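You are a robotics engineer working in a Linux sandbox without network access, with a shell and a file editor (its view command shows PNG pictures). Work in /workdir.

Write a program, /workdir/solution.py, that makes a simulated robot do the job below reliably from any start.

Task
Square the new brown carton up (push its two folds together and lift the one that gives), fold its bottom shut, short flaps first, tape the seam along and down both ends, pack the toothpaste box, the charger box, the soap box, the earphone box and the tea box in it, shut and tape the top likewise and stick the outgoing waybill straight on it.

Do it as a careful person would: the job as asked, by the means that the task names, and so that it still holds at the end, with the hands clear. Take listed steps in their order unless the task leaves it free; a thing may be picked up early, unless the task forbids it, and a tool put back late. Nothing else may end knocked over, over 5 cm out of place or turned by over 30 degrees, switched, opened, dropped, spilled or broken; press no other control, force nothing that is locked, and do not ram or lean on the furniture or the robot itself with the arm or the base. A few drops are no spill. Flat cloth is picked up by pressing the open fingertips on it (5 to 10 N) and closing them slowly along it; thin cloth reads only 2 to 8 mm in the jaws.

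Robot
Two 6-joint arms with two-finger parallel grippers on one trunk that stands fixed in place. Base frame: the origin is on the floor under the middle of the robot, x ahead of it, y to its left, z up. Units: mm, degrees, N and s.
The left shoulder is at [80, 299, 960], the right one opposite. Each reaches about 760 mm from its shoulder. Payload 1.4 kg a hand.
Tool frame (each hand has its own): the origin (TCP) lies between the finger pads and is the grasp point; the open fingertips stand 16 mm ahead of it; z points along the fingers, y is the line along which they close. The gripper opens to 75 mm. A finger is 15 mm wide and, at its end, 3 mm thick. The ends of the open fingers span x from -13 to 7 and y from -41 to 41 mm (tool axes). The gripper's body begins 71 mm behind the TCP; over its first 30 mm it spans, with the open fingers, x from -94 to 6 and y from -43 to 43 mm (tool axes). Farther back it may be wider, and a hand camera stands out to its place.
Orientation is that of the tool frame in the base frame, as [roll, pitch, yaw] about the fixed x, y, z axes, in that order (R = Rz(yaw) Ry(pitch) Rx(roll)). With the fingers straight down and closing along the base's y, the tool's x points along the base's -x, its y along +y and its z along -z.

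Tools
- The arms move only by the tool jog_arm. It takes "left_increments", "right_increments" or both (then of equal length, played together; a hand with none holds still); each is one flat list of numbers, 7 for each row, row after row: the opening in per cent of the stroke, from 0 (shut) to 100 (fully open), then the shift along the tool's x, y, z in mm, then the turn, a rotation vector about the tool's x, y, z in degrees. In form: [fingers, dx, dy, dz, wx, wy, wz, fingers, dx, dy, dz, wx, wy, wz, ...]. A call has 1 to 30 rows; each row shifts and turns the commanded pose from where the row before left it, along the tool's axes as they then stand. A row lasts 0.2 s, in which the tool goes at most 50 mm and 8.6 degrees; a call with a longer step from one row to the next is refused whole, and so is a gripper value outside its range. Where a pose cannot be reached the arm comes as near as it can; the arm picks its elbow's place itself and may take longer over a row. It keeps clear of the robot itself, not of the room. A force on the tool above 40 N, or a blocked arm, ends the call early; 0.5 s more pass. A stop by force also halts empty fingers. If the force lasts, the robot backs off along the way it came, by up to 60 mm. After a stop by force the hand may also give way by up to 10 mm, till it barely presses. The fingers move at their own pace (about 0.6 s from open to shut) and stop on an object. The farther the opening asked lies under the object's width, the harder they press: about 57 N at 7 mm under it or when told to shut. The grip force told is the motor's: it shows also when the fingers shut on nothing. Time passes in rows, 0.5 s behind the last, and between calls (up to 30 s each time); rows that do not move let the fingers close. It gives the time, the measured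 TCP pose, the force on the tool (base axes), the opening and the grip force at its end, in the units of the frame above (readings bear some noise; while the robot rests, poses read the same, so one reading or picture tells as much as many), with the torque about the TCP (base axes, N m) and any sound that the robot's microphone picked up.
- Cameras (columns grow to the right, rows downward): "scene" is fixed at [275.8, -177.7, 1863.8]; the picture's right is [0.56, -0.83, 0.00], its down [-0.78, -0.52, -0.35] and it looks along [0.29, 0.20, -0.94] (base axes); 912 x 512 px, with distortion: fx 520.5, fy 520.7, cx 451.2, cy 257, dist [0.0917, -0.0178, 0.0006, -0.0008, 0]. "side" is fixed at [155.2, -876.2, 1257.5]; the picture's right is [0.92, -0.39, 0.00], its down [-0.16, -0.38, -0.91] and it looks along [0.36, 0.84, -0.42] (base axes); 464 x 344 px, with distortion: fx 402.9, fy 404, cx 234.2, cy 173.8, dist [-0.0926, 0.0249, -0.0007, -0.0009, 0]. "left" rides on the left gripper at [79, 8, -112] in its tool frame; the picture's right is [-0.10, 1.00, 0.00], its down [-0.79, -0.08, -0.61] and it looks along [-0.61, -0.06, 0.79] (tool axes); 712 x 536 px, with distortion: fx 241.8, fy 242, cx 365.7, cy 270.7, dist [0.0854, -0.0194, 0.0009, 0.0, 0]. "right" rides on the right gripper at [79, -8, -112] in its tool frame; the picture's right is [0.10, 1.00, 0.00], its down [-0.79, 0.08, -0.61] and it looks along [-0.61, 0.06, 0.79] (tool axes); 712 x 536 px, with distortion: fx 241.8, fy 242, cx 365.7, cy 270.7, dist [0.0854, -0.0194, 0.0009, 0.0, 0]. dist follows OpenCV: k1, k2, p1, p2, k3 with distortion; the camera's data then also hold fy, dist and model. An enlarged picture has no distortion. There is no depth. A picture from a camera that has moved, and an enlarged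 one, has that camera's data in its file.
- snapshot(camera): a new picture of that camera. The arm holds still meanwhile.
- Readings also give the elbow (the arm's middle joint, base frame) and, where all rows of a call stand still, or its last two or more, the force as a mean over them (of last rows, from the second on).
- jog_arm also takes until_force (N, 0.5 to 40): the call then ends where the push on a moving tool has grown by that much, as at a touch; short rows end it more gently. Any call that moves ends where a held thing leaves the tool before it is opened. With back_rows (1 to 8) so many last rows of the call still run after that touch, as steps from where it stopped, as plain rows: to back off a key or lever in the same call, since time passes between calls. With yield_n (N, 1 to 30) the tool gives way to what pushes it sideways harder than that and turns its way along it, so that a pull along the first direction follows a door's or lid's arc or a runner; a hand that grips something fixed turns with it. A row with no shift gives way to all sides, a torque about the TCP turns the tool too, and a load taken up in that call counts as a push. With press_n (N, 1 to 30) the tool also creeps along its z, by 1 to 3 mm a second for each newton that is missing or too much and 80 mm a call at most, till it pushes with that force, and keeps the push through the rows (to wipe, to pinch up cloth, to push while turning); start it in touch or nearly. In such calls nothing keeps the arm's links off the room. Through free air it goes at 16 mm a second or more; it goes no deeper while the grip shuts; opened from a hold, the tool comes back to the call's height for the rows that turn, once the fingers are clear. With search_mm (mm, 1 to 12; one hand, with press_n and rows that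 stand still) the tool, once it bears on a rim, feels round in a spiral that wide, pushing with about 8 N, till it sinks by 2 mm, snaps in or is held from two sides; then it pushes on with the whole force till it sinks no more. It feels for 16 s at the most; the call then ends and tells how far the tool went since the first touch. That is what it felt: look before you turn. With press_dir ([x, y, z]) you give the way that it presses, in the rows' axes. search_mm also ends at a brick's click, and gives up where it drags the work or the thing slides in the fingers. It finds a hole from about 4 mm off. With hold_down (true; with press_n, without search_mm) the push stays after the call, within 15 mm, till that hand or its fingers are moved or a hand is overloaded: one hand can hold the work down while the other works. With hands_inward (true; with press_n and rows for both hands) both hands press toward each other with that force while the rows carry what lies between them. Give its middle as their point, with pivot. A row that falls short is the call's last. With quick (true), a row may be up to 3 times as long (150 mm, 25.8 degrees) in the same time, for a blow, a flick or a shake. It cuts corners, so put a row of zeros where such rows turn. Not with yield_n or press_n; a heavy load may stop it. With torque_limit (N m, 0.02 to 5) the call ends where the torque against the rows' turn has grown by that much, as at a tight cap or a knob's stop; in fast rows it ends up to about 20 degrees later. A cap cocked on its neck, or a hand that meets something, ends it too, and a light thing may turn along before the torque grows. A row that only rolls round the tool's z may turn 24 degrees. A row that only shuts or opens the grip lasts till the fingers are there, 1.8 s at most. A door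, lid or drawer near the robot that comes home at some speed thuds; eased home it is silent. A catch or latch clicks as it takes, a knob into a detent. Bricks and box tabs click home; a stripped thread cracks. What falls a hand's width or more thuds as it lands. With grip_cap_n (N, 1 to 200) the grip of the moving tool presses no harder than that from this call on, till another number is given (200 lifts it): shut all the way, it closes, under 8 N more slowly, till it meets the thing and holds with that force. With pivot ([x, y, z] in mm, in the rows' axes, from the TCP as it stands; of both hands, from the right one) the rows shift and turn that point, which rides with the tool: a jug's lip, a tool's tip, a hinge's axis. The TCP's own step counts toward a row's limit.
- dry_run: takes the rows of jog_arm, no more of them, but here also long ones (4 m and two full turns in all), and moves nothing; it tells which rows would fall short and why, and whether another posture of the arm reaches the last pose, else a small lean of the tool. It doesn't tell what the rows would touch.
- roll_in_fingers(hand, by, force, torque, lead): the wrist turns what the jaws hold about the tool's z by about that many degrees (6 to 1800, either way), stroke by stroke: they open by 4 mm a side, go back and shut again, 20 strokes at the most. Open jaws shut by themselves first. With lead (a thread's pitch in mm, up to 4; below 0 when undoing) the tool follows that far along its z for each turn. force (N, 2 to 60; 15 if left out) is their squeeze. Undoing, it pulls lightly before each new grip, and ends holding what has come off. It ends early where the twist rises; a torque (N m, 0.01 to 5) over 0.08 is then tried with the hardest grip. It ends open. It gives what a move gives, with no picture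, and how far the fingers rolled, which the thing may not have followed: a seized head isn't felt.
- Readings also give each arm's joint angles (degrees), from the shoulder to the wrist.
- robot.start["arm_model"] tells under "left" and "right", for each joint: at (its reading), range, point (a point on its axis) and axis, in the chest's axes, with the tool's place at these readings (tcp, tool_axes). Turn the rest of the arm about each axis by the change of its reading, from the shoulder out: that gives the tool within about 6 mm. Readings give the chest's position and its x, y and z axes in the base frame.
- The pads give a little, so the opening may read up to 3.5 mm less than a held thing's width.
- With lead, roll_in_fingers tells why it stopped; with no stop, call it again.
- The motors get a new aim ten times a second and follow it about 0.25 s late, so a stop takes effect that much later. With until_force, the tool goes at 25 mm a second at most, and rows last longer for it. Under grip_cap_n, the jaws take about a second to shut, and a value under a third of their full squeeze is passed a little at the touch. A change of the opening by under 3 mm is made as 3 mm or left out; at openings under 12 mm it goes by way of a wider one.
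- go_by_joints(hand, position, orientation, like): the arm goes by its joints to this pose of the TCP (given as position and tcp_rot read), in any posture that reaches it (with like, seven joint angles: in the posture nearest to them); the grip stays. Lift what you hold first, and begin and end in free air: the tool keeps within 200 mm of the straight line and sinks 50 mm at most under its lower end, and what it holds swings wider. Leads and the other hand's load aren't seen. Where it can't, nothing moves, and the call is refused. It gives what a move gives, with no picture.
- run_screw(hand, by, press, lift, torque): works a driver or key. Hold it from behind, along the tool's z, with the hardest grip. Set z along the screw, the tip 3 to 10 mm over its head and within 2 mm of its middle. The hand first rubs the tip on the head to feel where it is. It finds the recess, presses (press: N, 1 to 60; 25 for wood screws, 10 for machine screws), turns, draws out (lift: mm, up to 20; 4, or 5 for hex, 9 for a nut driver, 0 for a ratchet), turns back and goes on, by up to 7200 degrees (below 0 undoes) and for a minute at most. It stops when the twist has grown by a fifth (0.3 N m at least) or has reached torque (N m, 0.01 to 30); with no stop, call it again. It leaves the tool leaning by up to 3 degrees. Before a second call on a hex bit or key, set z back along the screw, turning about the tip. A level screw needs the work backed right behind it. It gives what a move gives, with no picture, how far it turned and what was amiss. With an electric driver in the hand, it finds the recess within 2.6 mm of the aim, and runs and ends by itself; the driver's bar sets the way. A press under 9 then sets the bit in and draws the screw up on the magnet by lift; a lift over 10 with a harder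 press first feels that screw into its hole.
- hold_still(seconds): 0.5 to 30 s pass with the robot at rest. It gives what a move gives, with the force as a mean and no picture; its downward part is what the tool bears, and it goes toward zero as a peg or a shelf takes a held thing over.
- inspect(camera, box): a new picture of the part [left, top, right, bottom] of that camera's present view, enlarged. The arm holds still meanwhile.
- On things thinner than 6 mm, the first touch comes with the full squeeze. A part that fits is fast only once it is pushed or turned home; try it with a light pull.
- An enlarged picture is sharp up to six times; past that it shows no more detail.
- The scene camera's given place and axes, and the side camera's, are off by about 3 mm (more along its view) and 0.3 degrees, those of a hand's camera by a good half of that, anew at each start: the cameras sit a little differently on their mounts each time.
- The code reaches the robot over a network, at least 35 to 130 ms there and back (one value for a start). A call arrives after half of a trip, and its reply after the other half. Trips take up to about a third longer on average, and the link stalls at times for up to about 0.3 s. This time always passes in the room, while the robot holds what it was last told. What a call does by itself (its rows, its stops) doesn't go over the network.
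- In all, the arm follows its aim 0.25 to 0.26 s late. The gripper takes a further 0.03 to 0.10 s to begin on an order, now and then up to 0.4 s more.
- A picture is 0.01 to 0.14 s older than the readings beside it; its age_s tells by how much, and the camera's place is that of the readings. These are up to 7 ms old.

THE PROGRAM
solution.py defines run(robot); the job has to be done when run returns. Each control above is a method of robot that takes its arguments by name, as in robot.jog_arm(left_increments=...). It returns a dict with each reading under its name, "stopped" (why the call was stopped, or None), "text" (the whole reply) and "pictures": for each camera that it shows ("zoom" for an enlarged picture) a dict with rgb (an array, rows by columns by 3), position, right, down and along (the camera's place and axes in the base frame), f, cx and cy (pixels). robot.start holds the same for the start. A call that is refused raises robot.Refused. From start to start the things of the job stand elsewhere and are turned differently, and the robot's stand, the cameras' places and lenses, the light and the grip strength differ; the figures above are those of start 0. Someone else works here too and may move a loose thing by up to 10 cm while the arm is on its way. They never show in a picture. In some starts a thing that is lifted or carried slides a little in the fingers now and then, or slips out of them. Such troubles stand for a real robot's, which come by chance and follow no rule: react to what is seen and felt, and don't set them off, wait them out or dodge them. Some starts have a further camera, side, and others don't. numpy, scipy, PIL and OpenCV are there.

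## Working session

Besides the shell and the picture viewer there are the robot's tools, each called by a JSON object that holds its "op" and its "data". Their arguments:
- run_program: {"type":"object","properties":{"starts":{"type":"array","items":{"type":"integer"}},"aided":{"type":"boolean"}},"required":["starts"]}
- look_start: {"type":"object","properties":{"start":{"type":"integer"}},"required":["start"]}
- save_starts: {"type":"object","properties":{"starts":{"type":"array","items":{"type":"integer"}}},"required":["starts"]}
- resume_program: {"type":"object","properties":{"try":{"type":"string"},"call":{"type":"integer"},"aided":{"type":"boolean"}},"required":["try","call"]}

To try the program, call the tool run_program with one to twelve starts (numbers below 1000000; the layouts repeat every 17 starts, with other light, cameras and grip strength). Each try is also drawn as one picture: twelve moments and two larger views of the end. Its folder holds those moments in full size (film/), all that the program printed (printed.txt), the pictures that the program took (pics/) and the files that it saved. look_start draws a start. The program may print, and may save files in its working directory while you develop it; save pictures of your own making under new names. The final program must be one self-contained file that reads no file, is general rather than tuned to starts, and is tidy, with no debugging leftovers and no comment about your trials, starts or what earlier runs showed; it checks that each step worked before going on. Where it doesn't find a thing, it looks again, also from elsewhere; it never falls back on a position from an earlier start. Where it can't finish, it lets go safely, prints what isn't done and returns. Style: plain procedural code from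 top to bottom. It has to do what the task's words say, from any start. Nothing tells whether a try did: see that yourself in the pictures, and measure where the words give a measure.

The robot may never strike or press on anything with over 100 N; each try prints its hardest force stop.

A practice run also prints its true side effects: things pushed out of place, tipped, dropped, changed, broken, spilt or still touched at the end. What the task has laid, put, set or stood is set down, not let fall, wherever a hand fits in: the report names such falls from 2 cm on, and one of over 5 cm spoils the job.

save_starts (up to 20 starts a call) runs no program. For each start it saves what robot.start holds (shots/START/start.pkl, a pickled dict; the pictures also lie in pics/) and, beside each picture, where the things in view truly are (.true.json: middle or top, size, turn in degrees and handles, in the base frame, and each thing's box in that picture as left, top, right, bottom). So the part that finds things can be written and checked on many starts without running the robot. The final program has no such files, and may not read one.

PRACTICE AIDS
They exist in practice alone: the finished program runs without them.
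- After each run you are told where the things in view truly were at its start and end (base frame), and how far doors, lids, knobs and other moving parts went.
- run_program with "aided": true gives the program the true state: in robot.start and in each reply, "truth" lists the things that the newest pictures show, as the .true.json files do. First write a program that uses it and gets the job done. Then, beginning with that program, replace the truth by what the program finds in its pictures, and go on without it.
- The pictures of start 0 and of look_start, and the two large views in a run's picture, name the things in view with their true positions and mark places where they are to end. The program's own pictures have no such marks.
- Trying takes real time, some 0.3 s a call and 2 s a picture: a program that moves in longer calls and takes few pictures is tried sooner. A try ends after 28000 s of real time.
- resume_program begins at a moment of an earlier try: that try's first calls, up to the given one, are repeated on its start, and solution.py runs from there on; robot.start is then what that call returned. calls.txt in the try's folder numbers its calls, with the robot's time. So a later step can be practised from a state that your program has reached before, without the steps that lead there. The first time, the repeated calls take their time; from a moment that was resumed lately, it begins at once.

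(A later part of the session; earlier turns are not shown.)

```bash
cd /workdir; for r in 007 008 009 010; do echo "=== $r"; cat runs/${r}_start16/solution.py | grep -v '^import\|^from' | cut -c1-220; cut -c1-170 runs/${r}_start16/printed.txt | head -12; done 2>&1 | head -90
```

```text
=== 007
def run(robot):
    begin(robot)
    RL,RR=down(0,15,-30),down(0,15,30)
    x=475
    go(left=tip([x,235,830],RL),right=tip([x,-162,830],RR),grips={'left':0,'right':0});state('above')
    go(v=15,left=tip([x,232,765],RL),right=tip([x,-162,765],RR));state()
    for z in (758,753,749,745):
        go(v=5,left=tip([x,232,z],RL),right=tip([x,-162,z],RR));state('z%d'%z)
        print([ik(h,S['cmd'][h],qof(h))[0]-qof(h) for h in HANDS])
    shots('a',[500,35,800],230,('side','scene'))
    for d in (8,16,24,32):
        go(v=5,left=tip([x,232-d,750],RL),right=tip([x,-162+d,750],RR));state('push%d'%d)
        print([ik(h,S['cmd'][h],qof(h))[0]-qof(h) for h in HANDS],[S['r'][h+'_wrist_torque'] for h in HANDS])
    shots('b',[500,35,800],230)
    for th in (10,20,30,45,60,75,90):
        t=np.radians(th);sq=20 if th<25 else 8
        go(v=10,left=tip([x,228-sq,750],RL),right=tip([x,-4-150*np.cos(t)+sq,750+135*np.sin(t)],RR));state('arc%d'%th)
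        if th in(30,90):shots('c%d'%th,[500,35,800],230)
    go(v=10,right=tip([x,-50,885],RR));state('back')
    go(v=10,right=tip([x,-150,885],RR));state('back');note(robot.hold_still(seconds=3));state('wait')
    shots('d',[500,35,800],230,('side','scene'))
above t2 babof=0 baw=178 fbof=0 lbof=0 lw=2 rbof=0 rw=2 C [500.0, 110.0, 752.0] -90.0 0 | l [470.5 237.2 831.6] F[-5.7 -0.5  0.6] r [ 469.  -161.3  829.8] F[-3.1  0.1  1.
 t4 babof=0 baw=178 fbof=0 lbof=0 lw=2 rbof=0 rw=2 C [500.0, 110.0, 752.0] -90.0 0 | l [477.5 235.7 771. ] F[-0.1  1.3  1.9] r [ 478.6 -160.9  771.3] F[-3.1  0.2  2.4]
z758 t5 babof=0 baw=178 fbof=0 lbof=0 lw=2 rbof=0 rw=2 C [500.0, 110.0, 752.0] -90.0 0 | l [477.5 235.5 764.4] F[0.7 0.2 2.1] r [ 478.  -161.2  763.4] F[1.3 0.5 1.3]
[array([ 0.3,  1. ,  0.1, -0.6, -0.3,  0.5]), array([-0.2,  0.9,  0. , -0.1, -0.8, -0.5])]
z753 t6 babof=0 baw=178 fbof=0 lbof=0 lw=2 rbof=0 rw=2 C [500.0, 110.0, 752.0] -90.0 0 | l [477.4 235.8 759.2] F[0.2 0.2 2.1] r [ 478.4 -161.5  759.5] F[-0.6  0.3  2.3]
[array([ 0.3,  1. ,  0. , -0.5, -0.3,  0.5]), array([-0.2,  1. ,  0.1, -0.3, -0.8, -0.5])]
z749 t6 babof=0 baw=178 fbof=0 lbof=0 lw=2 rbof=0 rw=2 C [500.0, 110.0, 752.0] -90.0 0 | l [477.5 235.4 754.5] F[0.5 0.7 2.5] r [ 478.9 -161.6  754.9] F[0.4 1.2 1.2]
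[array([ 0.3,  0.9,  0.1, -0.4, -0.3,  0.4]), array([-0.2,  0.9,  0.2, -0.1, -0.8, -0.5])]
z745 t7 babof=0 baw=178 fbof=0 lbof=0 lw=2 rbof=0 rw=2 C [500.0, 110.0, 752.0] -90.0 0 | l [477.  235.5 750.8] F[-2.9  0.6  3.3] r [ 478.4 -161.6  753.3] F[1.2 0.  1.9]
[array([ 0.3,  0.8,  0.2, -0.8, -0.3,  0.5]), array([-0.2,  1.3,  0.1, -0.4, -0.8, -0.5])]
push8 t9 babof=0 baw=178 fbof=0 lbof=0 lw=2 rbof=0 rw=2 C [500.0, 110.0, 752.0] -90.0 0 | l [475.6 225.8 751.7] F[ 1.1 -0.4  0.7] r [ 477.5 -157.7  753.8] F[ 0.7 -0.9  0.
[array([ 0.2,  0.1,  0.5, -0.7, -0. ,  0.3]), array([ 0.4,  0.7, -0.1, -0.2, -0.4,  0.4])] [[0.01, 0.01, -0.04], [-0.03, -0.02, 0.03]]
=== 008
LOG=[]
def log():
    for h in HANDS: LOG.append((h,qof(h),ik(h,S['cmd'][h],qof(h))[0],force(h),np.array(S['r'][h+'_wrist_torque'])))
def run(robot):
    begin(robot)
    x=490
    for tl,tr in((30,5),(5,5),(45,35)):
        RL,RR=down(0,15,-tl),down(0,15,tr)
        t=S['truth'].get('new brown carton');yl=t['centre'][1]+110 if t else 220;yr=yl-370
        go(left=tip([x,yl+15,830],RL),right=tip([x,yr-12,830],RR),grips={'left':0,'right':0})
        go(v=15,left=tip([x,yl+12,765],RL),right=tip([x,yr-12,765],RR))
        go(v=5,left=tip([x,yl+12,745],RL),right=tip([x,yr-12,745],RR));state('tilts %d %d'%(tl,tr))
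        for d,z in((10,750),(20,750),(30,760),(40,765),(50,765),(60,765),(70,765),(80,765),(90,765)):
            r=go(v=5,left=tip([x,yl-d,748],RL),right=tip([x,yr+d,z],RR));state('push%d'%d);log()
            lw=S['truth'].get('new brown carton left wall',{}).get('now',0)
            if r['stopped'] or lw>6 or abs(force('left')[1])>33 or abs(force('right')[1])>33:break
        shots('b%d'%tl,[500,35,800],230)
        if lw>6: break
        go(v=10,left=tip([x,yl+12,752],RL),right=tip([x,yr-12,752],RR));snap('scene')
    pickle.dump(LOG,open('log.pkl','wb'))
tilts 30 5 t6 babof=0 baw=178 lbof=0 ltf=0 lw=2 rbof=-0 rw=2 C [500.0, 110.0, 752.0] -90.0 0 | l [492.1 235.5 751. ] F[-1.4  0.6  1.3] r [ 493.8 -160.9  753.3] F[-1.8  0.
push10 t7 babof=0 baw=178 lbof=0 ltf=0 lw=2 rbof=-0 rw=2 C [500.0, 111.0, 752.0] -90.0 0 | l [493.5 219.6 751. ] F[2.2 2.8 2. ] r [ 491.1 -149.2  752.8] F[-3.6 -3.2  0.8]
push20 t8 babof=0 baw=178 lbof=0 ltf=0 lw=2 rbof=-0 rw=2 C [500.0, 111.0, 752.0] -90.0 0 | l [493.5 218.6 750.9] F[1.1 6.8 5. ] r [ 490.5 -148.6  752.5] F[-7.2 -5.5  2.6]
push30 t9 babof=0 baw=178 lbof=0 ltf=0 lw=2 rbof=-0 rw=2 C [499.0, 111.0, 753.0] -91.0 1 | l [493.3 217.9 750.7] F[0.6 8.3 5.2] r [ 486.1 -148.1  756.7] F[-3.5 -7.  -0.5]
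push40 t10 babof=0 baw=178 lbof=0 ltf=0 lw=2 rbof=-0 rw=2 C [499.0, 111.0, 754.0] -91.0 1 | l [493.3 217.1 750.4] F[-0.2 11.1  8.1] r [ 486.  -147.7  761. ] F[-4.5 -8.9  
push50 t11 babof=0 baw=178 lbof=0 ltf=0 lw=2 rbof=-0 rw=2 C [499.0, 111.0, 754.0] -91.0 1 | l [493.5 216.9 750.2] F[ 0.7 13.   8.5] r [ 484.4 -147.4  761. ] F[ -5.9 -11.3
push60 t12 babof=0 baw=178 lbof=0 ltf=0 lw=2 rbof=-0 rw=2 C [499.0, 111.0, 754.0] -91.0 1 | l [493.4 216.1 750.1] F[-1.6 14.8 10.5] r [ 484.1 -147.1  761.3] F[ -5.5 -12.5
push70 t13 babof=0 baw=178 lbof=0 ltf=0 lw=2 rbof=-0 rw=2 C [499.0, 110.0, 753.0] -91.0 1 | l [493.3 215.2 750. ] F[-2.  16.7  9.9] r [ 483.5 -146.9  758.1] F[ -6.4 -13.7
push80 t14 babof=0 baw=178 lbof=0 ltf=0 lw=2 rbof=-0 rw=2 C [498.0, 110.0, 753.0] -91.0 1 | l [493.4 214.7 750. ] F[-3.9 17.6 13.2] r [ 483.  -146.8  758.3] F[ -3.5 -14.5
push90 t15 babof=0 baw=178 lbof=0 ltf=0 lw=2 rbof=-0 rw=2 C [498.0, 110.0, 753.0] -91.0 1 | l [493.5 214.1 749.5] F[-4.6 19.3 14.3] r [ 481.7 -146.6  758. ] F[ -5.7 -17. 
tilts 5 5 t22 baw=178 lbof=0 ltf=0 lw=2 rbof=-0 rtf=-0 rw=2 C [497.0, 108.0, 752.0] -92.0 0 | l [493.7 230.2 751.4] F[0.9 0.2 1.6] r [ 492.8 -159.2  753.1] F[ 0.6 -0.5  2
push10 t24 baw=178 lbof=0 ltf=0 lw=2 rbof=-0 rtf=-0 rw=2 C [497.0, 108.0, 752.0] -92.0 0 | l [491.4 218.3 750.1] F[-4.1  2.9  2.1] r [ 491.7 -151.8  752.5] F[-5.2 -4.6  0
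=== 009
def run(robot):
    begin(robot)
    x=480
    for tl,tr,lift in((30,20,0),(30,20,25),(10,10,25)):
        RL,RR=down(0,15,-tl),down(0,15,tr)
        t=S['truth'].get('new brown carton');yl=t['centre'][1]+110 if t else 220;yr=yl-370
        go(left=tip([x,yl+15,830],RL),right=tip([x,yr-12,830],RR),grips={'left':0,'right':0})
        go(v=15,left=tip([x,yl+12,765],RL),right=tip([x,yr-12,765],RR))
        go(v=5,left=tip([x,yl+12,745],RL),right=tip([x,yr-12,745],RR));brief('tilts %d %d'%(tl,tr))
        for F,z in((3,0),(8,0),(12,lift),(20,lift),(26,lift),(31,lift),(35,lift),(38,lift)):
            r=move(v=10,w=3,left=push('left',tip([x,yl,749],RL),[0,-F,0]),right=push('right',tip([x,yr,752+z],RR),[0,F,0]))
            lw=brief('F%d'%F)
            if r['stopped'] or lw>6:break
        shots('b%d_%d'%(tl,lift),[500,35,800],230)
        if lw>6 or r['stopped']: break
        go(v=15,left=tip([x,yl,752],RL),right=tip([x,yr,752],RR))
        go(v=10,left=tip([x,yl+12,752],RL),right=tip([x,yr-12,752],RR));snap('scene')
tilts 30 20 lw 2.0 [500.0, 110.0, 752.0] -90.0 0 l [482.9 235.6 752.2] F[ 0.7 -0.1  2.1] r [ 484.5 -161.   752.3] F[-1.5  0.3  3.6]
F3 lw 2.0 [499.0, 110.0, 752.0] -90.0 0 l [478.9 218.7 751.9] F[ 4.1  3.6 -0.9] r [ 481.1 -148.1  754.8] F[-1.  -4.  -1.4]
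F8 lw 2.0 [495.0, 111.0, 752.0] -89.0 0 l [478.8 216.8 752. ] F[-2.   8.4 -0.4] r [ 480.5 -146.2  754.8] F[-0.5 -7.9  0.2]
F12 lw 2.0 [496.0, 110.0, 752.0] -89.0 0 l [478.1 215.6 752.1] F[-8.4  9.7  1.8] r [ 480.  -145.2  755. ] F[  1.4 -11.8   0.6]
F20 lw 2.0 [496.0, 110.0, 752.0] -89.0 0 l [477.7 212.9 752.6] F[-2.7 18.1 -0.5] r [ 479.7 -142.3  755.6] F[  0.2 -19.5  -0.1]
```

```bash
cd /workdir; sed -n 6,40p runs/009_start16/printed.txt | cut -c1-150; echo; grep -E "push90|push80|tilts" runs/008_start16/printed.txt | sed 's/babof.*lw/lw/' | cut -c1-190; ls runs | head -16; cat runs/010*/solution.py | head -20; cut -c1-150 runs/010*/printed.txt | head -30
```

```text
F26 lw 2.0 [496.0, 110.0, 752.0] -89.0 0 l [477.5 211.  753.4] F[ 0.6 25.4  0.2] r [ 479.4 -140.1  756.5] F[  1.4 -24.2  -0.9]
F31 lw 2.0 [497.0, 110.0, 752.0] -90.0 0 l [477.9 209.5 753.6] F[ 2.6 28.6 -0.2] r [ 479.2 -138.4  756.7] F[ -0.5 -29.8  -0.4]
STOPPED stopped in row 2 (right hand): the arm was blocked; the commanded pose is now the measured one
F35 lw 2.0 [495.0, 109.0, 752.0] -90.0 0 l [479.6 217.3 751. ] F[ 0.2  1.2 -0.6] r [ 476.5 -150.4  752.7] F[-0.9 -2.2 -0.2]

tilts 30 5 t6 lw=2 rbof=-0 rw=2 C [500.0, 110.0, 752.0] -90.0 0 | l [492.1 235.5 751. ] F[-1.4  0.6  1.3] r [ 493.8 -160.9  753.3] F[-1.8  0.2  2.4]
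push80 t14 lw=2 rbof=-0 rw=2 C [498.0, 110.0, 753.0] -91.0 1 | l [493.4 214.7 750. ] F[-3.9 17.6 13.2] r [ 483.  -146.8  758.3] F[ -3.5 -14.5   0.5]
push90 t15 lw=2 rbof=-0 rw=2 C [498.0, 110.0, 753.0] -91.0 1 | l [493.5 214.1 749.5] F[-4.6 19.3 14.3] r [ 481.7 -146.6  758. ] F[ -5.7 -17.    0.2]
tilts 5 5 t22 baw=178 lbof=0 ltf=0 lw=2 rbof=-0 rtf=-0 rw=2 C [497.0, 108.0, 752.0] -92.0 0 | l [493.7 230.2 751.4] F[0.9 0.2 1.6] r [ 492.8 -159.2  753.1] F[ 0.6 -0.5  2.5]
push80 t31 baw=178 lbof=0 ltf=0 lw=2 rbof=-0 rtf=-0 rw=2 C [496.0, 107.0, 753.0] -93.0 1 | l [491.  214.7 750.5] F[-3.4 15.6  3.5] r [ 484.2 -150.   756.8] F[ -4.4 -15.   -0.1]
push90 t32 baw=178 lbof=0 ltf=0 lw=2 rbof=-0 rtf=-0 rw=2 C [496.0, 107.0, 752.0] -93.0 0 | l [491.  214.3 750.5] F[-4.9 16.   2.8] r [ 483.4 -149.7  755.6] F[ -4.1 -17.2   0.2]
tilts 45 35 t40 baw=178 lbof=0 ltf=0 lw=2 rbof=-0 rtf=-0 rw=2 C [495.0, 107.0, 752.0] -93.0 0 | l [492.9 231.1 752.1] F[-2.   0.8  3.9] r [ 495.7 -159.6  759.4] F[-2.1  0.3  5.4]
push80 t50 baw=178 lbof=0 ltf=0 lw=2 rbof=-0 rtf=-0 rw=2 C [507.0, 110.0, 752.0] -94.0 0 | l [513.2 213.5 751.1] F[-3.  22.9 12.1] r [ 498.6 -143.8  753.2] F[ -5.2 -17.7   7. ]
push90 t51 baw=178 lbof=0 ltf=0 lw=2 rbof=-0 rtf=-0 rw=2 C [514.0, 110.0, 752.0] -96.0 0 | l [522.5 212.7 751.3] F[-2.7 23.1 12.6] r [ 498.6 -143.1  752.9] F[ -5.5 -20.2   9. ]
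002_start0
003_start16
004_start16
005_start16
006_start16
007_start16
008_start16
009_start16
010_start16
011_start16
012_start16
013_start16
014_start16
015_start16
016_start16
017_start16
import sys; sys.path.insert(0,'/workdir/dev')
from exp import *
def run(robot):
    begin(robot)
    x=485
    for tl,tr,lift in((30,20,20),(30,0,20),(10,30,20),(45,30,40),(5,0,8)):
        RL,RR=down(0,15,-tl),down(0,15,tr)
        t=S['truth'].get('new brown carton');yl=t['centre'][1]+110 if t else 220;yr=yl-370
        go(left=tip([x,yl+15,790],RL),right=tip([x,yr-10,790],RR),grips={'left':0,'right':0})
        go(v=10,left=tip([x,yl+12,745],RL),right=tip([x,yr-10,745],RR));brief('tilts %d %d'%(tl,tr))
        for F,z in((3,0),(8,0),(12,lift),(22,lift),(30,lift)):
            r=move(v=10,w=3,left=push('left',tip([x,yl,746],RL),[0,-F,0]),right=push('right',tip([x,yr,749+z],RR),[0,F,0]))
            if F>10:lw=brief('F%d'%F)
            else: lw=0
            if r['stopped'] or lw>6:break
        shots('b%d_%d'%(tl,tr),[500,35,800],230)
        if lw>6 or r['stopped']: break
        go(v=15,left=tip([x,yl,752],RL),right=tip([x,yr,752],RR))
        go(v=10,left=tip([x,yl+12,752],RL),right=tip([x,yr-10,752],RR));snap('scene')
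tilts 30 20 lw 2.0 [500.0, 110.0, 752.0] -90.0 0 l [488.  235.  751.8] F[0.1 1.2 1.9] r [ 488.7 -159.4  752.3] F[-0.1  0.7  2.8]
F12 lw 2.0 [497.0, 108.0, 752.0] -91.0 0 l [486.8 214.  753.1] F[-1.  10.2  1.2] r [ 478.1 -146.5  757. ] F[ 3.7 -9.8 -3.2]
F22 lw 2.0 [497.0, 108.0, 753.0] -91.0 1 l [486.4 210.8 754.3] F[-0.3 19.9  0.1] r [ 476.5 -142.7  761.2] F[  0.7 -21.1  -3.3]
F30 lw 2.0 [495.0, 109.0, 753.0] -91.0 1 l [488.3 208.2 754.7] F[ 0.6 28.   1.7] r [ 474.  -139.9  761.9] F[  3.7 -27.8  -2.9]
tilts 30 0 lw 2.0 [491.0, 109.0, 752.0] -90.0 0 l [487.8 230.8 752. ] F[-0.3  0.6  1.5] r [ 487.1 -161.4  752.9] F[-3.1 -1.9  1.5]
F12 lw 2.0 [490.0, 110.0, 753.0] -91.0 1 l [485.6 215.1 751.6] F[ 1.3 12.   1. ] r [ 478.2 -145.9  758.5] F[ 6.4 -9.6 -3.8]
F22 lw 4.1 [491.0, 110.0, 752.0] -91.0 0 l [486.  212.2 752.4] F[-1.9 20.5  0.3] r [ 477.6 -141.7  759.3] F[ -2.1 -21.5  -0.8]
STOPPED stopped in row 5 (right hand): the arm was blocked; the commanded pose is now the measured one
F30 lw 2.0 [491.0, 110.0, 752.0] -92.0 0 l [488.3 218.7 751.3] F[-1.   0.5  1.1] r [ 470.4 -155.1  759.5] F[-1.7 -0.8  0.3]
```

```bash
cd /workdir; ls; ls runs | tail -5; wc -l src/*.py dev/*.py; cat build.py
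```

```text
an1.py
an2.py
an3.py
an4.py
an5.py
an6.py
an7.py
an8.py
an9.py
build.py
dev
mont.py
pics
runs
shots
solution.py
src
start0
t1.py
t2.py
t3.py
t4.py
t5.py
t6.py
t7.py
t8.py
t9.py
view
037_start16
038_start16
039_start16
040_start16
041_start16
  106 src/a_base.py
  337 src/b_arm.py
   60 src/c_carton.py
    3 src/d_see.py
  122 src/e_open.py
   59 dev/aid.py
  119 dev/base.py
  155 dev/exp.py
  628 dev/lib.py
   65 dev/plan.py
    7 dev/truths.py
   79 dev/vis.py
 1740 total
import glob,sys
s=''.join(open(f).read() for f in sorted(glob.glob('/workdir/src/*.py'))).rstrip()+'\n'
open('/workdir/dev/lib.py','w').write(s)
if len(sys.argv)>1: open('/workdir/solution.py','w').write(s)
print(s.count('\n'),'lines')
```

```bash
cd /workdir; cat src/a_base.py src/b_arm.py
```

```text
"""Squares up a carton, tapes its bottom, packs five boxes, tapes its top and labels it.

Units are mm, degrees and N. A pose is a 4 x 4 matrix in the base frame.
"""
import cv2
import numpy as np
from scipy.optimize import least_squares
from scipy.spatial.transform import Rotation

HANDS = ('left', 'right')
SIDE = {'left': 1.0, 'right': -1.0}
X, Y, Z = np.eye(3)
STATE = {}
ARM = {}


# ---------------------------------------------------------------- geometry

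def rot(axis, degrees):
    a = np.asarray(axis, float) / np.linalg.norm(axis)
    k = np.array([[0, -a[2], a[1]], [a[2], 0, -a[0]], [-a[1], a[0], 0]])
    return np.eye(3) + sin(degrees) * k + (1 - cos(degrees)) * k @ k


def sin(degrees):
    return np.sin(np.radians(degrees))


def cos(degrees):
    return np.cos(np.radians(degrees))


def wrap(degrees, period=360):
    return (degrees + period / 2) % period - period / 2


def heading(vector):
    return np.degrees(np.arctan2(vector[1], vector[0]))


def unit(vector):
    return vector / (np.linalg.norm(vector, axis=-1, keepdims=True) + 1e-12)


def pose(position, turn=np.eye(3)):
    T = np.eye(4)
    T[:3, :3], T[:3, 3] = turn, position
    return T


def shift(x=0.0, y=0.0, z=0.0):
    return pose([x, y, z])


def inv(T):
    return pose(-T[:3, :3].T @ T[:3, 3], T[:3, :3].T)


def xf(T, points):
    return np.asarray(points) @ T[:3, :3].T + T[:3, 3]


def to_vector(R):
    return np.degrees(Rotation.from_matrix(R).as_rotvec())


def from_vector(w):
    return Rotation.from_rotvec(np.radians(w)).as_matrix()


def axes(z, y):
    """The rotation with this z axis whose y axis lies as near to y as it can."""
    z = unit(np.asarray(z, float))
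    y = unit(y - z * (y @ z))
    return np.array([np.cross(y, z), y, z]).T


def lean(towards=0.0, tilt=0.0, spin=0.0):
    """Fingers tilted from straight down towards a heading, then spun about their own axis."""
    return rot(Z, towards) @ rot(Y, -tilt) @ np.diag([-1.0, 1, -1]) @ rot(Z, spin)


def placed(point, turn, at):
    """The pose with this rotation that brings its own point `at` to `point`."""
    return pose(np.asarray(point, float) - turn @ at, turn)


def blend(A, B, t, at=np.zeros(3)):
    turn = A[:3, :3] @ from_vector(to_vector(A[:3, :3].T @ B[:3, :3]) * t)
    return placed(xf(A, at) * (1 - t) + xf(B, at) * t, turn, at)


def rows_between(A, B, step, turn):
    angle = np.degrees(np.arccos(np.clip((np.sum(A[:3, :3] * B[:3, :3]) - 1) / 2, -1, 1)))
    return max(np.linalg.norm(B[:3, 3] - A[:3, 3]) / step, angle / turn)


def block(middle, yaw, size):
    """An obstacle: its middle, its axes and its half sizes."""
    return np.array(middle, float), rot(Z, yaw), np.array(size) / 2


def fail(why):
    raise RuntimeError(why)


# ---------------------------------------------------------------- the arms' model

LOW = np.array([-148.0, -88, 18, -88, 2, -118])
HIGH = np.array([173.0, 118, 175, 88, 178, 118])
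UPRIGHT = np.array([0.0, 0, 90, 0, 90, 0])
STIFFNESS = np.radians([80.0, 80, 80, 10, 10, 10])      # N m per degree
FRICTION = np.array([0.22, 0.78, 0.62, 0.72, 0.5, 0.4])  # degrees by which a joint trails
TIP = np.array([-3.0, 0, 16])


def joint_lines(hand):
    s, y = SIDE[hand], 300 * SIDE[hand]
    points = np.array([[60, y, 960], [80, y, 960], [80, y, 1224], [325, y, 1284], [399, y, 1284], [434.3, y, 1284]])
    lines = np.array([[0, 0, -s], [0, 1, 0], [0, 1, 0], [0, 1, 0], [0, 0, s], [-s, 0, 0]])
    cross = np.array([np.cross(a, np.eye(3)).T for a in lines])
    return points, lines, cross, pose([565.3, y, 1240], rot(Y, 90))


JOINTS = {hand: joint_lines(hand) for hand in HANDS}


def links(hand, q):
    """How each link has moved from the upright posture, and the tool's pose; q may be many."""
    points, _, cross, tool = JOINTS[hand]
    t = np.radians(np.asarray(q) - UPRIGHT)[..., None, None]
    M = np.zeros(t.shape[:-2] + (4, 4))
    M[..., :3, :3] = np.eye(3) + np.sin(t) * cross + (1 - np.cos(t)) * (cross @ cross)
    M[..., :3, 3] = points - (M[..., :3, :3] @ points[:, :, None])[..., 0]
    M[..., 3, 3] = 1
    for j in range(1, 6):
        M[..., j, :, :] = M[..., j - 1, :, :] @ M[..., j, :, :]
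    return M, M[..., 5, :, :] @ tool


def levers(hand, q):
    """The tool's pose, and a point on each joint's axis and its direction."""
    points, lines = JOINTS[hand][:2]
    M, T = links(hand, q)
    return T, (M[:, :3, :3] @ points[:, :, None])[..., 0] + M[:, :3, 3], (M[:, :3, :3] @ lines[:, :, None])[..., 0]


def torques(hand, q, loads):
    """Joint torques with which points of the tool exert these forces."""
    T, points, lines = levers(hand, q)
    return sum((np.sum(lines * np.cross(xf(T, at) - points, force), 1) / 1000 for force, at in loads), np.zeros(6))


def tool_pose(hand, q, errors=None):
    """Where the tool truly is at these joint readings, given the arm's calibrated errors."""
    errors = ARM[hand]['errors'] if errors is None else errors
    T, _, lines = levers(hand, q + errors[:6])
    return pose(T[:3, 3], from_vector(errors[6:9] @ lines[3:]) @ T[:3, :3])


def posture(hand, T):
    """The joint angles at which an ideal arm has its tool at T; T may be many. Out of reach, the elbow is straight."""
    side, R = SIDE[hand], T[..., :3, :3]
    x, y, z = np.moveaxis(T[..., :3, 3] + R @ [-44, 0, -166.3] - [60, 300 * side, 960], -1, 0)
    swing = np.arctan2(y, x)[..., None]
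    ahead = np.cos(swing) * R[..., 0, :] + np.sin(swing) * R[..., 1, :]
    across = np.cos(swing) * R[..., 1, :] - np.sin(swing) * R[..., 0, :]
    pitch = wrap(np.degrees(np.arctan2(-R[..., 2, 2], ahead[..., 2])) - 45) + 45
    out, up = np.hypot(x, y) - 20 - 74 * cos(pitch), z + 74 * sin(pitch)
    bend = np.degrees(np.arccos(np.clip((out ** 2 + up ** 2 - 264 ** 2 - 252.24 ** 2) / (2 * 264 * 252.24), -1, 1)))
    shoulder = np.degrees(np.arctan2(out, up) - np.arctan2(252.24 * sin(bend), 264 + 252.24 * cos(bend)))
    return np.stack([-side * np.degrees(swing[..., 0]), shoulder, bend + 13.76, pitch - shoulder - bend + 76.24,
                     90 + side * np.degrees(np.arcsin(np.clip(across[..., 2], -1, 1))),
                     -side * np.degrees(np.arctan2(across[..., 0], across[..., 1]))], -1)


def solve(hand, T):
    """The joint readings that truly bring the tool to T."""
    ideal = T
    for _ in range(3):
        q = posture(hand, ideal) - ARM[hand]['errors'][:6]
        ideal = pose(T[:3, 3], links(hand, q + ARM[hand]['errors'][:6])[1][:3, :3] @ tool_pose(hand, q)[:3, :3].T @ T[:3, :3])
    return q


def margin(q):
    """How far the joints stay from their limits; q may be many."""
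    return np.minimum(q - LOW, HIGH - q).min(-1)


# ---------------------------------------------------------------- keeping clear

def hand_balls(gap):
    """Balls (x, y, z, radius in the tool frame) that fill the fingers, the gripper, its camera and the wrist."""
    balls = [(x, y, z, 22) for x in (-74, -44, -14) for y in (-24, 24) for z in (-92, -116)]
    balls += [(79, 0, -118, 22), (50, 0, -122, 12), (20, 0, -126, 12), (-44, 0, -140, 38), (-44, 0, -170, 42)]
    for z in (12, 0, -14, -28, -44, -60):
        r = max(4, 1.5 + 0.13 * (16 - z))
        for x in np.arange(7 - r, r - 13 - 0.9 * (12 - z), -1.7 * r):
            balls += [(x, side * (gap / 2 + r - 2), z, r) for side in (-1, 1)]
    return np.array(balls, float)


def arm_balls(hand, q, gap, held=None):
    """For each posture the balls' middles, then their radii, and the leeway that the fingertips get."""
    M, T = links(hand, np.atleast_2d(q))
    tool = hand_balls(gap) if held is None else np.r_[hand_balls(gap), held]
    points = JOINTS[hand][0]
    parts = [(T, tool[:, :3]), (M[:, 2], np.linspace(points[2], points[3], 6)), (M[:, 1], np.linspace(points[1], points[2], 5)[2:4])]
    middles = np.concatenate([p @ F[:, :3, :3].transpose(0, 2, 1) + F[:, None, :3, 3] for F, p in parts], 1)
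    leeway = np.zeros(middles.shape[1])
    leeway[:len(hand_balls(gap))] = np.clip(34 - 0.45 * (16 - hand_balls(gap)[:, 2]), 0, None)
    return middles.astype('f4'), np.r_[tool[:, 3], np.full(8, 42.0)], leeway


def as_obstacle(hand, q, gap, held=None):
    middles, radii, _ = arm_balls(hand, q, gap, held)
    keep = (radii > 11) | (np.arange(len(radii)) % 5 == 0)
    return middles[:, keep].reshape(-1, 3), np.tile(np.maximum(radii[keep], 10), len(middles))


def clearance(hand, q, blocks, gap, held=None, other=None, working=False):
    """For each posture, how far the arm and what it holds stay from the blocks and the other arm."""
    middles, radii, leeway = arm_balls(hand, q, gap, held)
    far = np.full(middles.shape[:2], 1e3, 'f4')
    for middle, turn, half in blocks:
        x, y, z = np.abs((middles - np.float32(middle)) @ np.float32(turn)).transpose(2, 0, 1) - np.float32(half)[:, None, None]
        outside = np.sqrt(np.maximum(x, 0) ** 2 + np.maximum(y, 0) ** 2 + np.maximum(z, 0) ** 2)
        far = np.minimum(far, outside + np.minimum(np.maximum(np.maximum(x, y), z), 0))
    if other is not None:
        squares = (middles ** 2).sum(2)[..., None] - 2 * middles @ other[0].T + (other[0] ** 2).sum(1)
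        far = np.minimum(far, (np.sqrt(np.maximum(squares, 0)) - other[1]).min(2) - 15)
    return (far - radii + leeway * working).min(1)


def rate(hand, ways, blocks, gap, held=None, other=None):
    """For each way, a row of tool poses, the least of its joints' margin and its clearance."""
    q = posture(hand, np.array(ways))
    score = margin(q).min(1)
    for k in range(q.shape[1]):
        good = score > 0
        if good.any():
            score[good] = np.minimum(score[good], clearance(hand, q[good, k], blocks, gap, held, other, True))
    return score


def other_hand(hand):
    return HANDS[hand == 'left']


def other_arm(hand):
    other = other_hand(hand)
    return as_obstacle(other, joints(other), finger_gap(other), ARM[other]['held'])


def route(hand, start, end, blocks, gap, room=28):
    """Postures from start to end between which the joints can move evenly without touching anything."""
    other, held = other_arm(hand), ARM[hand]['held']
    weights = np.array([7, 7, 6, 4, 3, 1.5])

    def far(q):
        return clearance(hand, q, blocks, gap, held, other)

    def length(step):
        return np.linalg.norm(step * weights, axis=-1)

    def free(a, b):
        q = np.linspace(a, b, int(length(b - a) / 15) + 2)
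        need = np.minimum(ends[0] + 0.08 * length(q - start), ends[1] + 0.08 * length(q - end)) - 3
        return (far(q) >= np.minimum(room, need)).all()

    ends = far(np.array([start, end]))
    if free(start, end):
        return [start, end]
    chance = np.random.default_rng(1)
    t = chance.random((600, 1))
    vias = start * (1 - t) + end * t + chance.normal(size=(600, 6)) * chance.uniform(4, 35, (600, 1))
    vias = np.clip(vias, LOW + 5, HIGH - 5)
    vias = vias[far(vias) > room]
    outward, inward = [], []
    for via in vias[np.argsort(length(vias - start) + length(vias - end))][:200]:
        out, home = free(start, via), free(via, end)
        if out and home:
            return [start, via, end]
        outward += [via] * bool(out)
        inward += [via] * bool(home)
    for a in outward[:14]:
        for b in inward[:14]:
            if free(a, b):
                return [start, a, b, end]
    return route(hand, start, end, blocks, gap, room / 2) if room > 10 else fail(f'no clear way for the {hand} arm')


# ---------------------------------------------------------------- moving

def note(reply):
    if 'left_position' in reply:
        STATE['reply'] = reply
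    STATE['heard'] += [line for line in reply.get('text', '').split('\n') if line.startswith('heard')]
    return reply


def reading(hand):
    reply = STATE['reply']
    return pose(reply[hand + '_position'], Rotation.from_euler('xyz', reply[hand + '_tcp_rot'], degrees=True).as_matrix())


def joints(hand):
    return posture(hand, reading(hand))


def where(hand):
    return tool_pose(hand, joints(hand))


def finger_gap(hand):
    return STATE['reply'][hand + '_finger_gap']


def take_stock(hand):
    """Makes the place where the arm stands its aim, as the robot does after a stop."""
    ARM[hand].update(sent=reading(hand), q=joints(hand), aim=where(hand), force=np.zeros(3), way=np.zeros(6), trim=np.zeros(6))


def begin(robot):
    STATE.update(robot=robot, heard=[])
    note(robot.start if 'left_position' in robot.start else robot.hold_still(seconds=0.5))
    for hand in HANDS:
        ARM[hand] = dict(errors=np.zeros(9), opening=100.0, point=TIP, weight=[], held=None)
        take_stock(hand)


def command(hand, q, force=np.zeros(3)):
    """The pose to ask of the soft arm so that it reaches q and exerts this force there."""
    arm = ARM[hand]
    arm['way'] = np.clip(arm['way'] + (q - arm['q']) / 0.15, -1, 1)
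    arm['q'], arm['force'] = q, force
    give = torques(hand, q, arm['weight'] + [(force, arm['point'])]) / STIFFNESS
    return links(hand, np.clip(q + give + FRICTION * arm['way'] + arm['trim'], LOW + 0.5, HIGH - 0.5))[1]


def send(tracks, openings=None, **options):
    """Plays rows of commanded poses, for one hand or both. Tells whether they all ran."""
    last = {hand: ARM[hand]['sent'] for hand in tracks}
    rows = []
    for k in range(len(next(iter(tracks.values())))):
        parts = int(max(rows_between(last[hand], tracks[hand][k], 49, 8.4) for hand in tracks)) + 1
        rows += [{hand: blend(last[hand], tracks[hand][k], (i + 1) / parts) for hand in tracks} for i in range(parts)]
        last = rows[-1]
    for hand, opening in (openings or {}).items():
        ARM[hand]['opening'] = float(opening)
    for first in range(0, len(rows), 30):
        increments = {hand + '_increments': [] for hand in tracks}
        for row in rows[first:first + 30]:
            for hand, T in row.items():
                step = inv(ARM[hand]['sent']) @ T
                increments[hand + '_increments'] += [ARM[hand]['opening'], *step[:3, 3].tolist(), *to_vector(step[:3, :3]).tolist()]
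                ARM[hand]['sent'] = T
        reply = note(STATE['robot'].jog_arm(**increments, **options))
        if reply['stopped'] or 'out of reach' in reply['text']:
            print('cut short:', reply['stopped'] or [line for line in reply['text'].split('\n') if 'out of reach' in line])
            for hand in tracks:
                take_stock(hand)
            return False
    return True


def follow(step=25, turn=6, openings=None, **ways):
    """Moves the hands together in straight lines through their stations: poses, or (pose, force to exert)."""
    ways = {hand: way if isinstance(way, list) else [way] for hand, way in ways.items()}
    tracks = {hand: [] for hand in ways}
    for k in range(max(map(len, ways.values()))):
        goals = {hand: way[min(k, len(way) - 1)] for hand, way in ways.items()}
        goals = {hand: goal if isinstance(goal, tuple) else (goal, np.zeros(3)) for hand, goal in goals.items()}
        rows = int(max(max(rows_between(ARM[hand]['aim'], T, step, turn), np.linalg.norm(force - ARM[hand]['force']) * 4 / step)
                       for hand, (T, force) in goals.items())) + 1
        for hand, (T, force) in goals.items():
            arm = ARM[hand]
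            before = arm['force']
            for t in np.arange(1, rows + 1) / rows:
                q = solve(hand, blend(arm['aim'], T, t, arm['point']))
                if margin(q) < -4:
                    for moved in ways:
                        take_stock(moved)
                    fail(f'the {hand} arm cannot reach {T[:3, 3].round()}')
                tracks[hand].append(command(hand, q, before * (1 - t) + np.asarray(force) * t))
            arm['aim'] = T
    return send(tracks, openings)


def travel(hand, T, blocks, opening=None):
    """Takes the hand to T through free air, by a way that keeps clear of the blocks and the other arm."""
    arm = ARM[hand]
    end = solve(hand, T)
    if margin(end) < -1:
        fail(f'the {hand} arm cannot reach {T[:3, 3].round()}')
    way = route(hand, arm['q'], end, blocks, max(finger_gap(hand), 0.75 * (opening or 0)))
    pace = (38, 6.5) if arm['held'] is None else (28, 5)
    track = []
    arm['trim'] = arm['trim'] * bool(arm['weight'])
    for a, b in zip(way, way[1:]):
        poses = links(hand, np.linspace(a, b, 21))[1]
        rows = int(20 * max(rows_between(A, B, *pace) for A, B in zip(poses, poses[1:]))) + 1
        track += [command(hand, q) for q in np.linspace(a, b, rows + 1)[1:]]
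    arm['aim'] = T
    return send({hand: track}, None if opening is None else {hand: opening})


def fingers(rows=3, **openings):
    return send({hand: [ARM[hand]['sent']] * rows for hand in openings}, openings)


def off_aim(hand):
    """How far the hand's working point stands from where it should."""
    arm = ARM[hand]
    return xf(where(hand), arm['point']) - xf(arm['aim'], arm['point'])


def trim(hand, against=None, gain=1.0):
    """Learns from the readings how far the arm stays off its aim, except along what it presses against."""
    arm = ARM[hand]
    free = arm['aim'] if against is None else pose(against * (off_aim(hand) @ against)) @ arm['aim']
    error = solve(hand, free) - joints(hand)
    arm['trim'] = np.clip(arm['trim'] + gain * error, -7, 7)
    return error


def settle(*hands, within=1.5):
    """Corrects the hands, in free air, until they stand where they should."""
    for _ in range(3):
        off = [hand for hand in hands if np.linalg.norm(off_aim(hand)) > within]
        if not off:
            return
        for hand in off:
            error = trim(hand)
            ARM[hand]['way'] = np.where(np.abs(error) > 0.12, np.sign(error), ARM[hand]['way'])
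        send({hand: [command(hand, ARM[hand]['q'], ARM[hand]['force'])] for hand in off})


def wait(seconds):
    note(STATE['robot'].hold_still(seconds=seconds))
```

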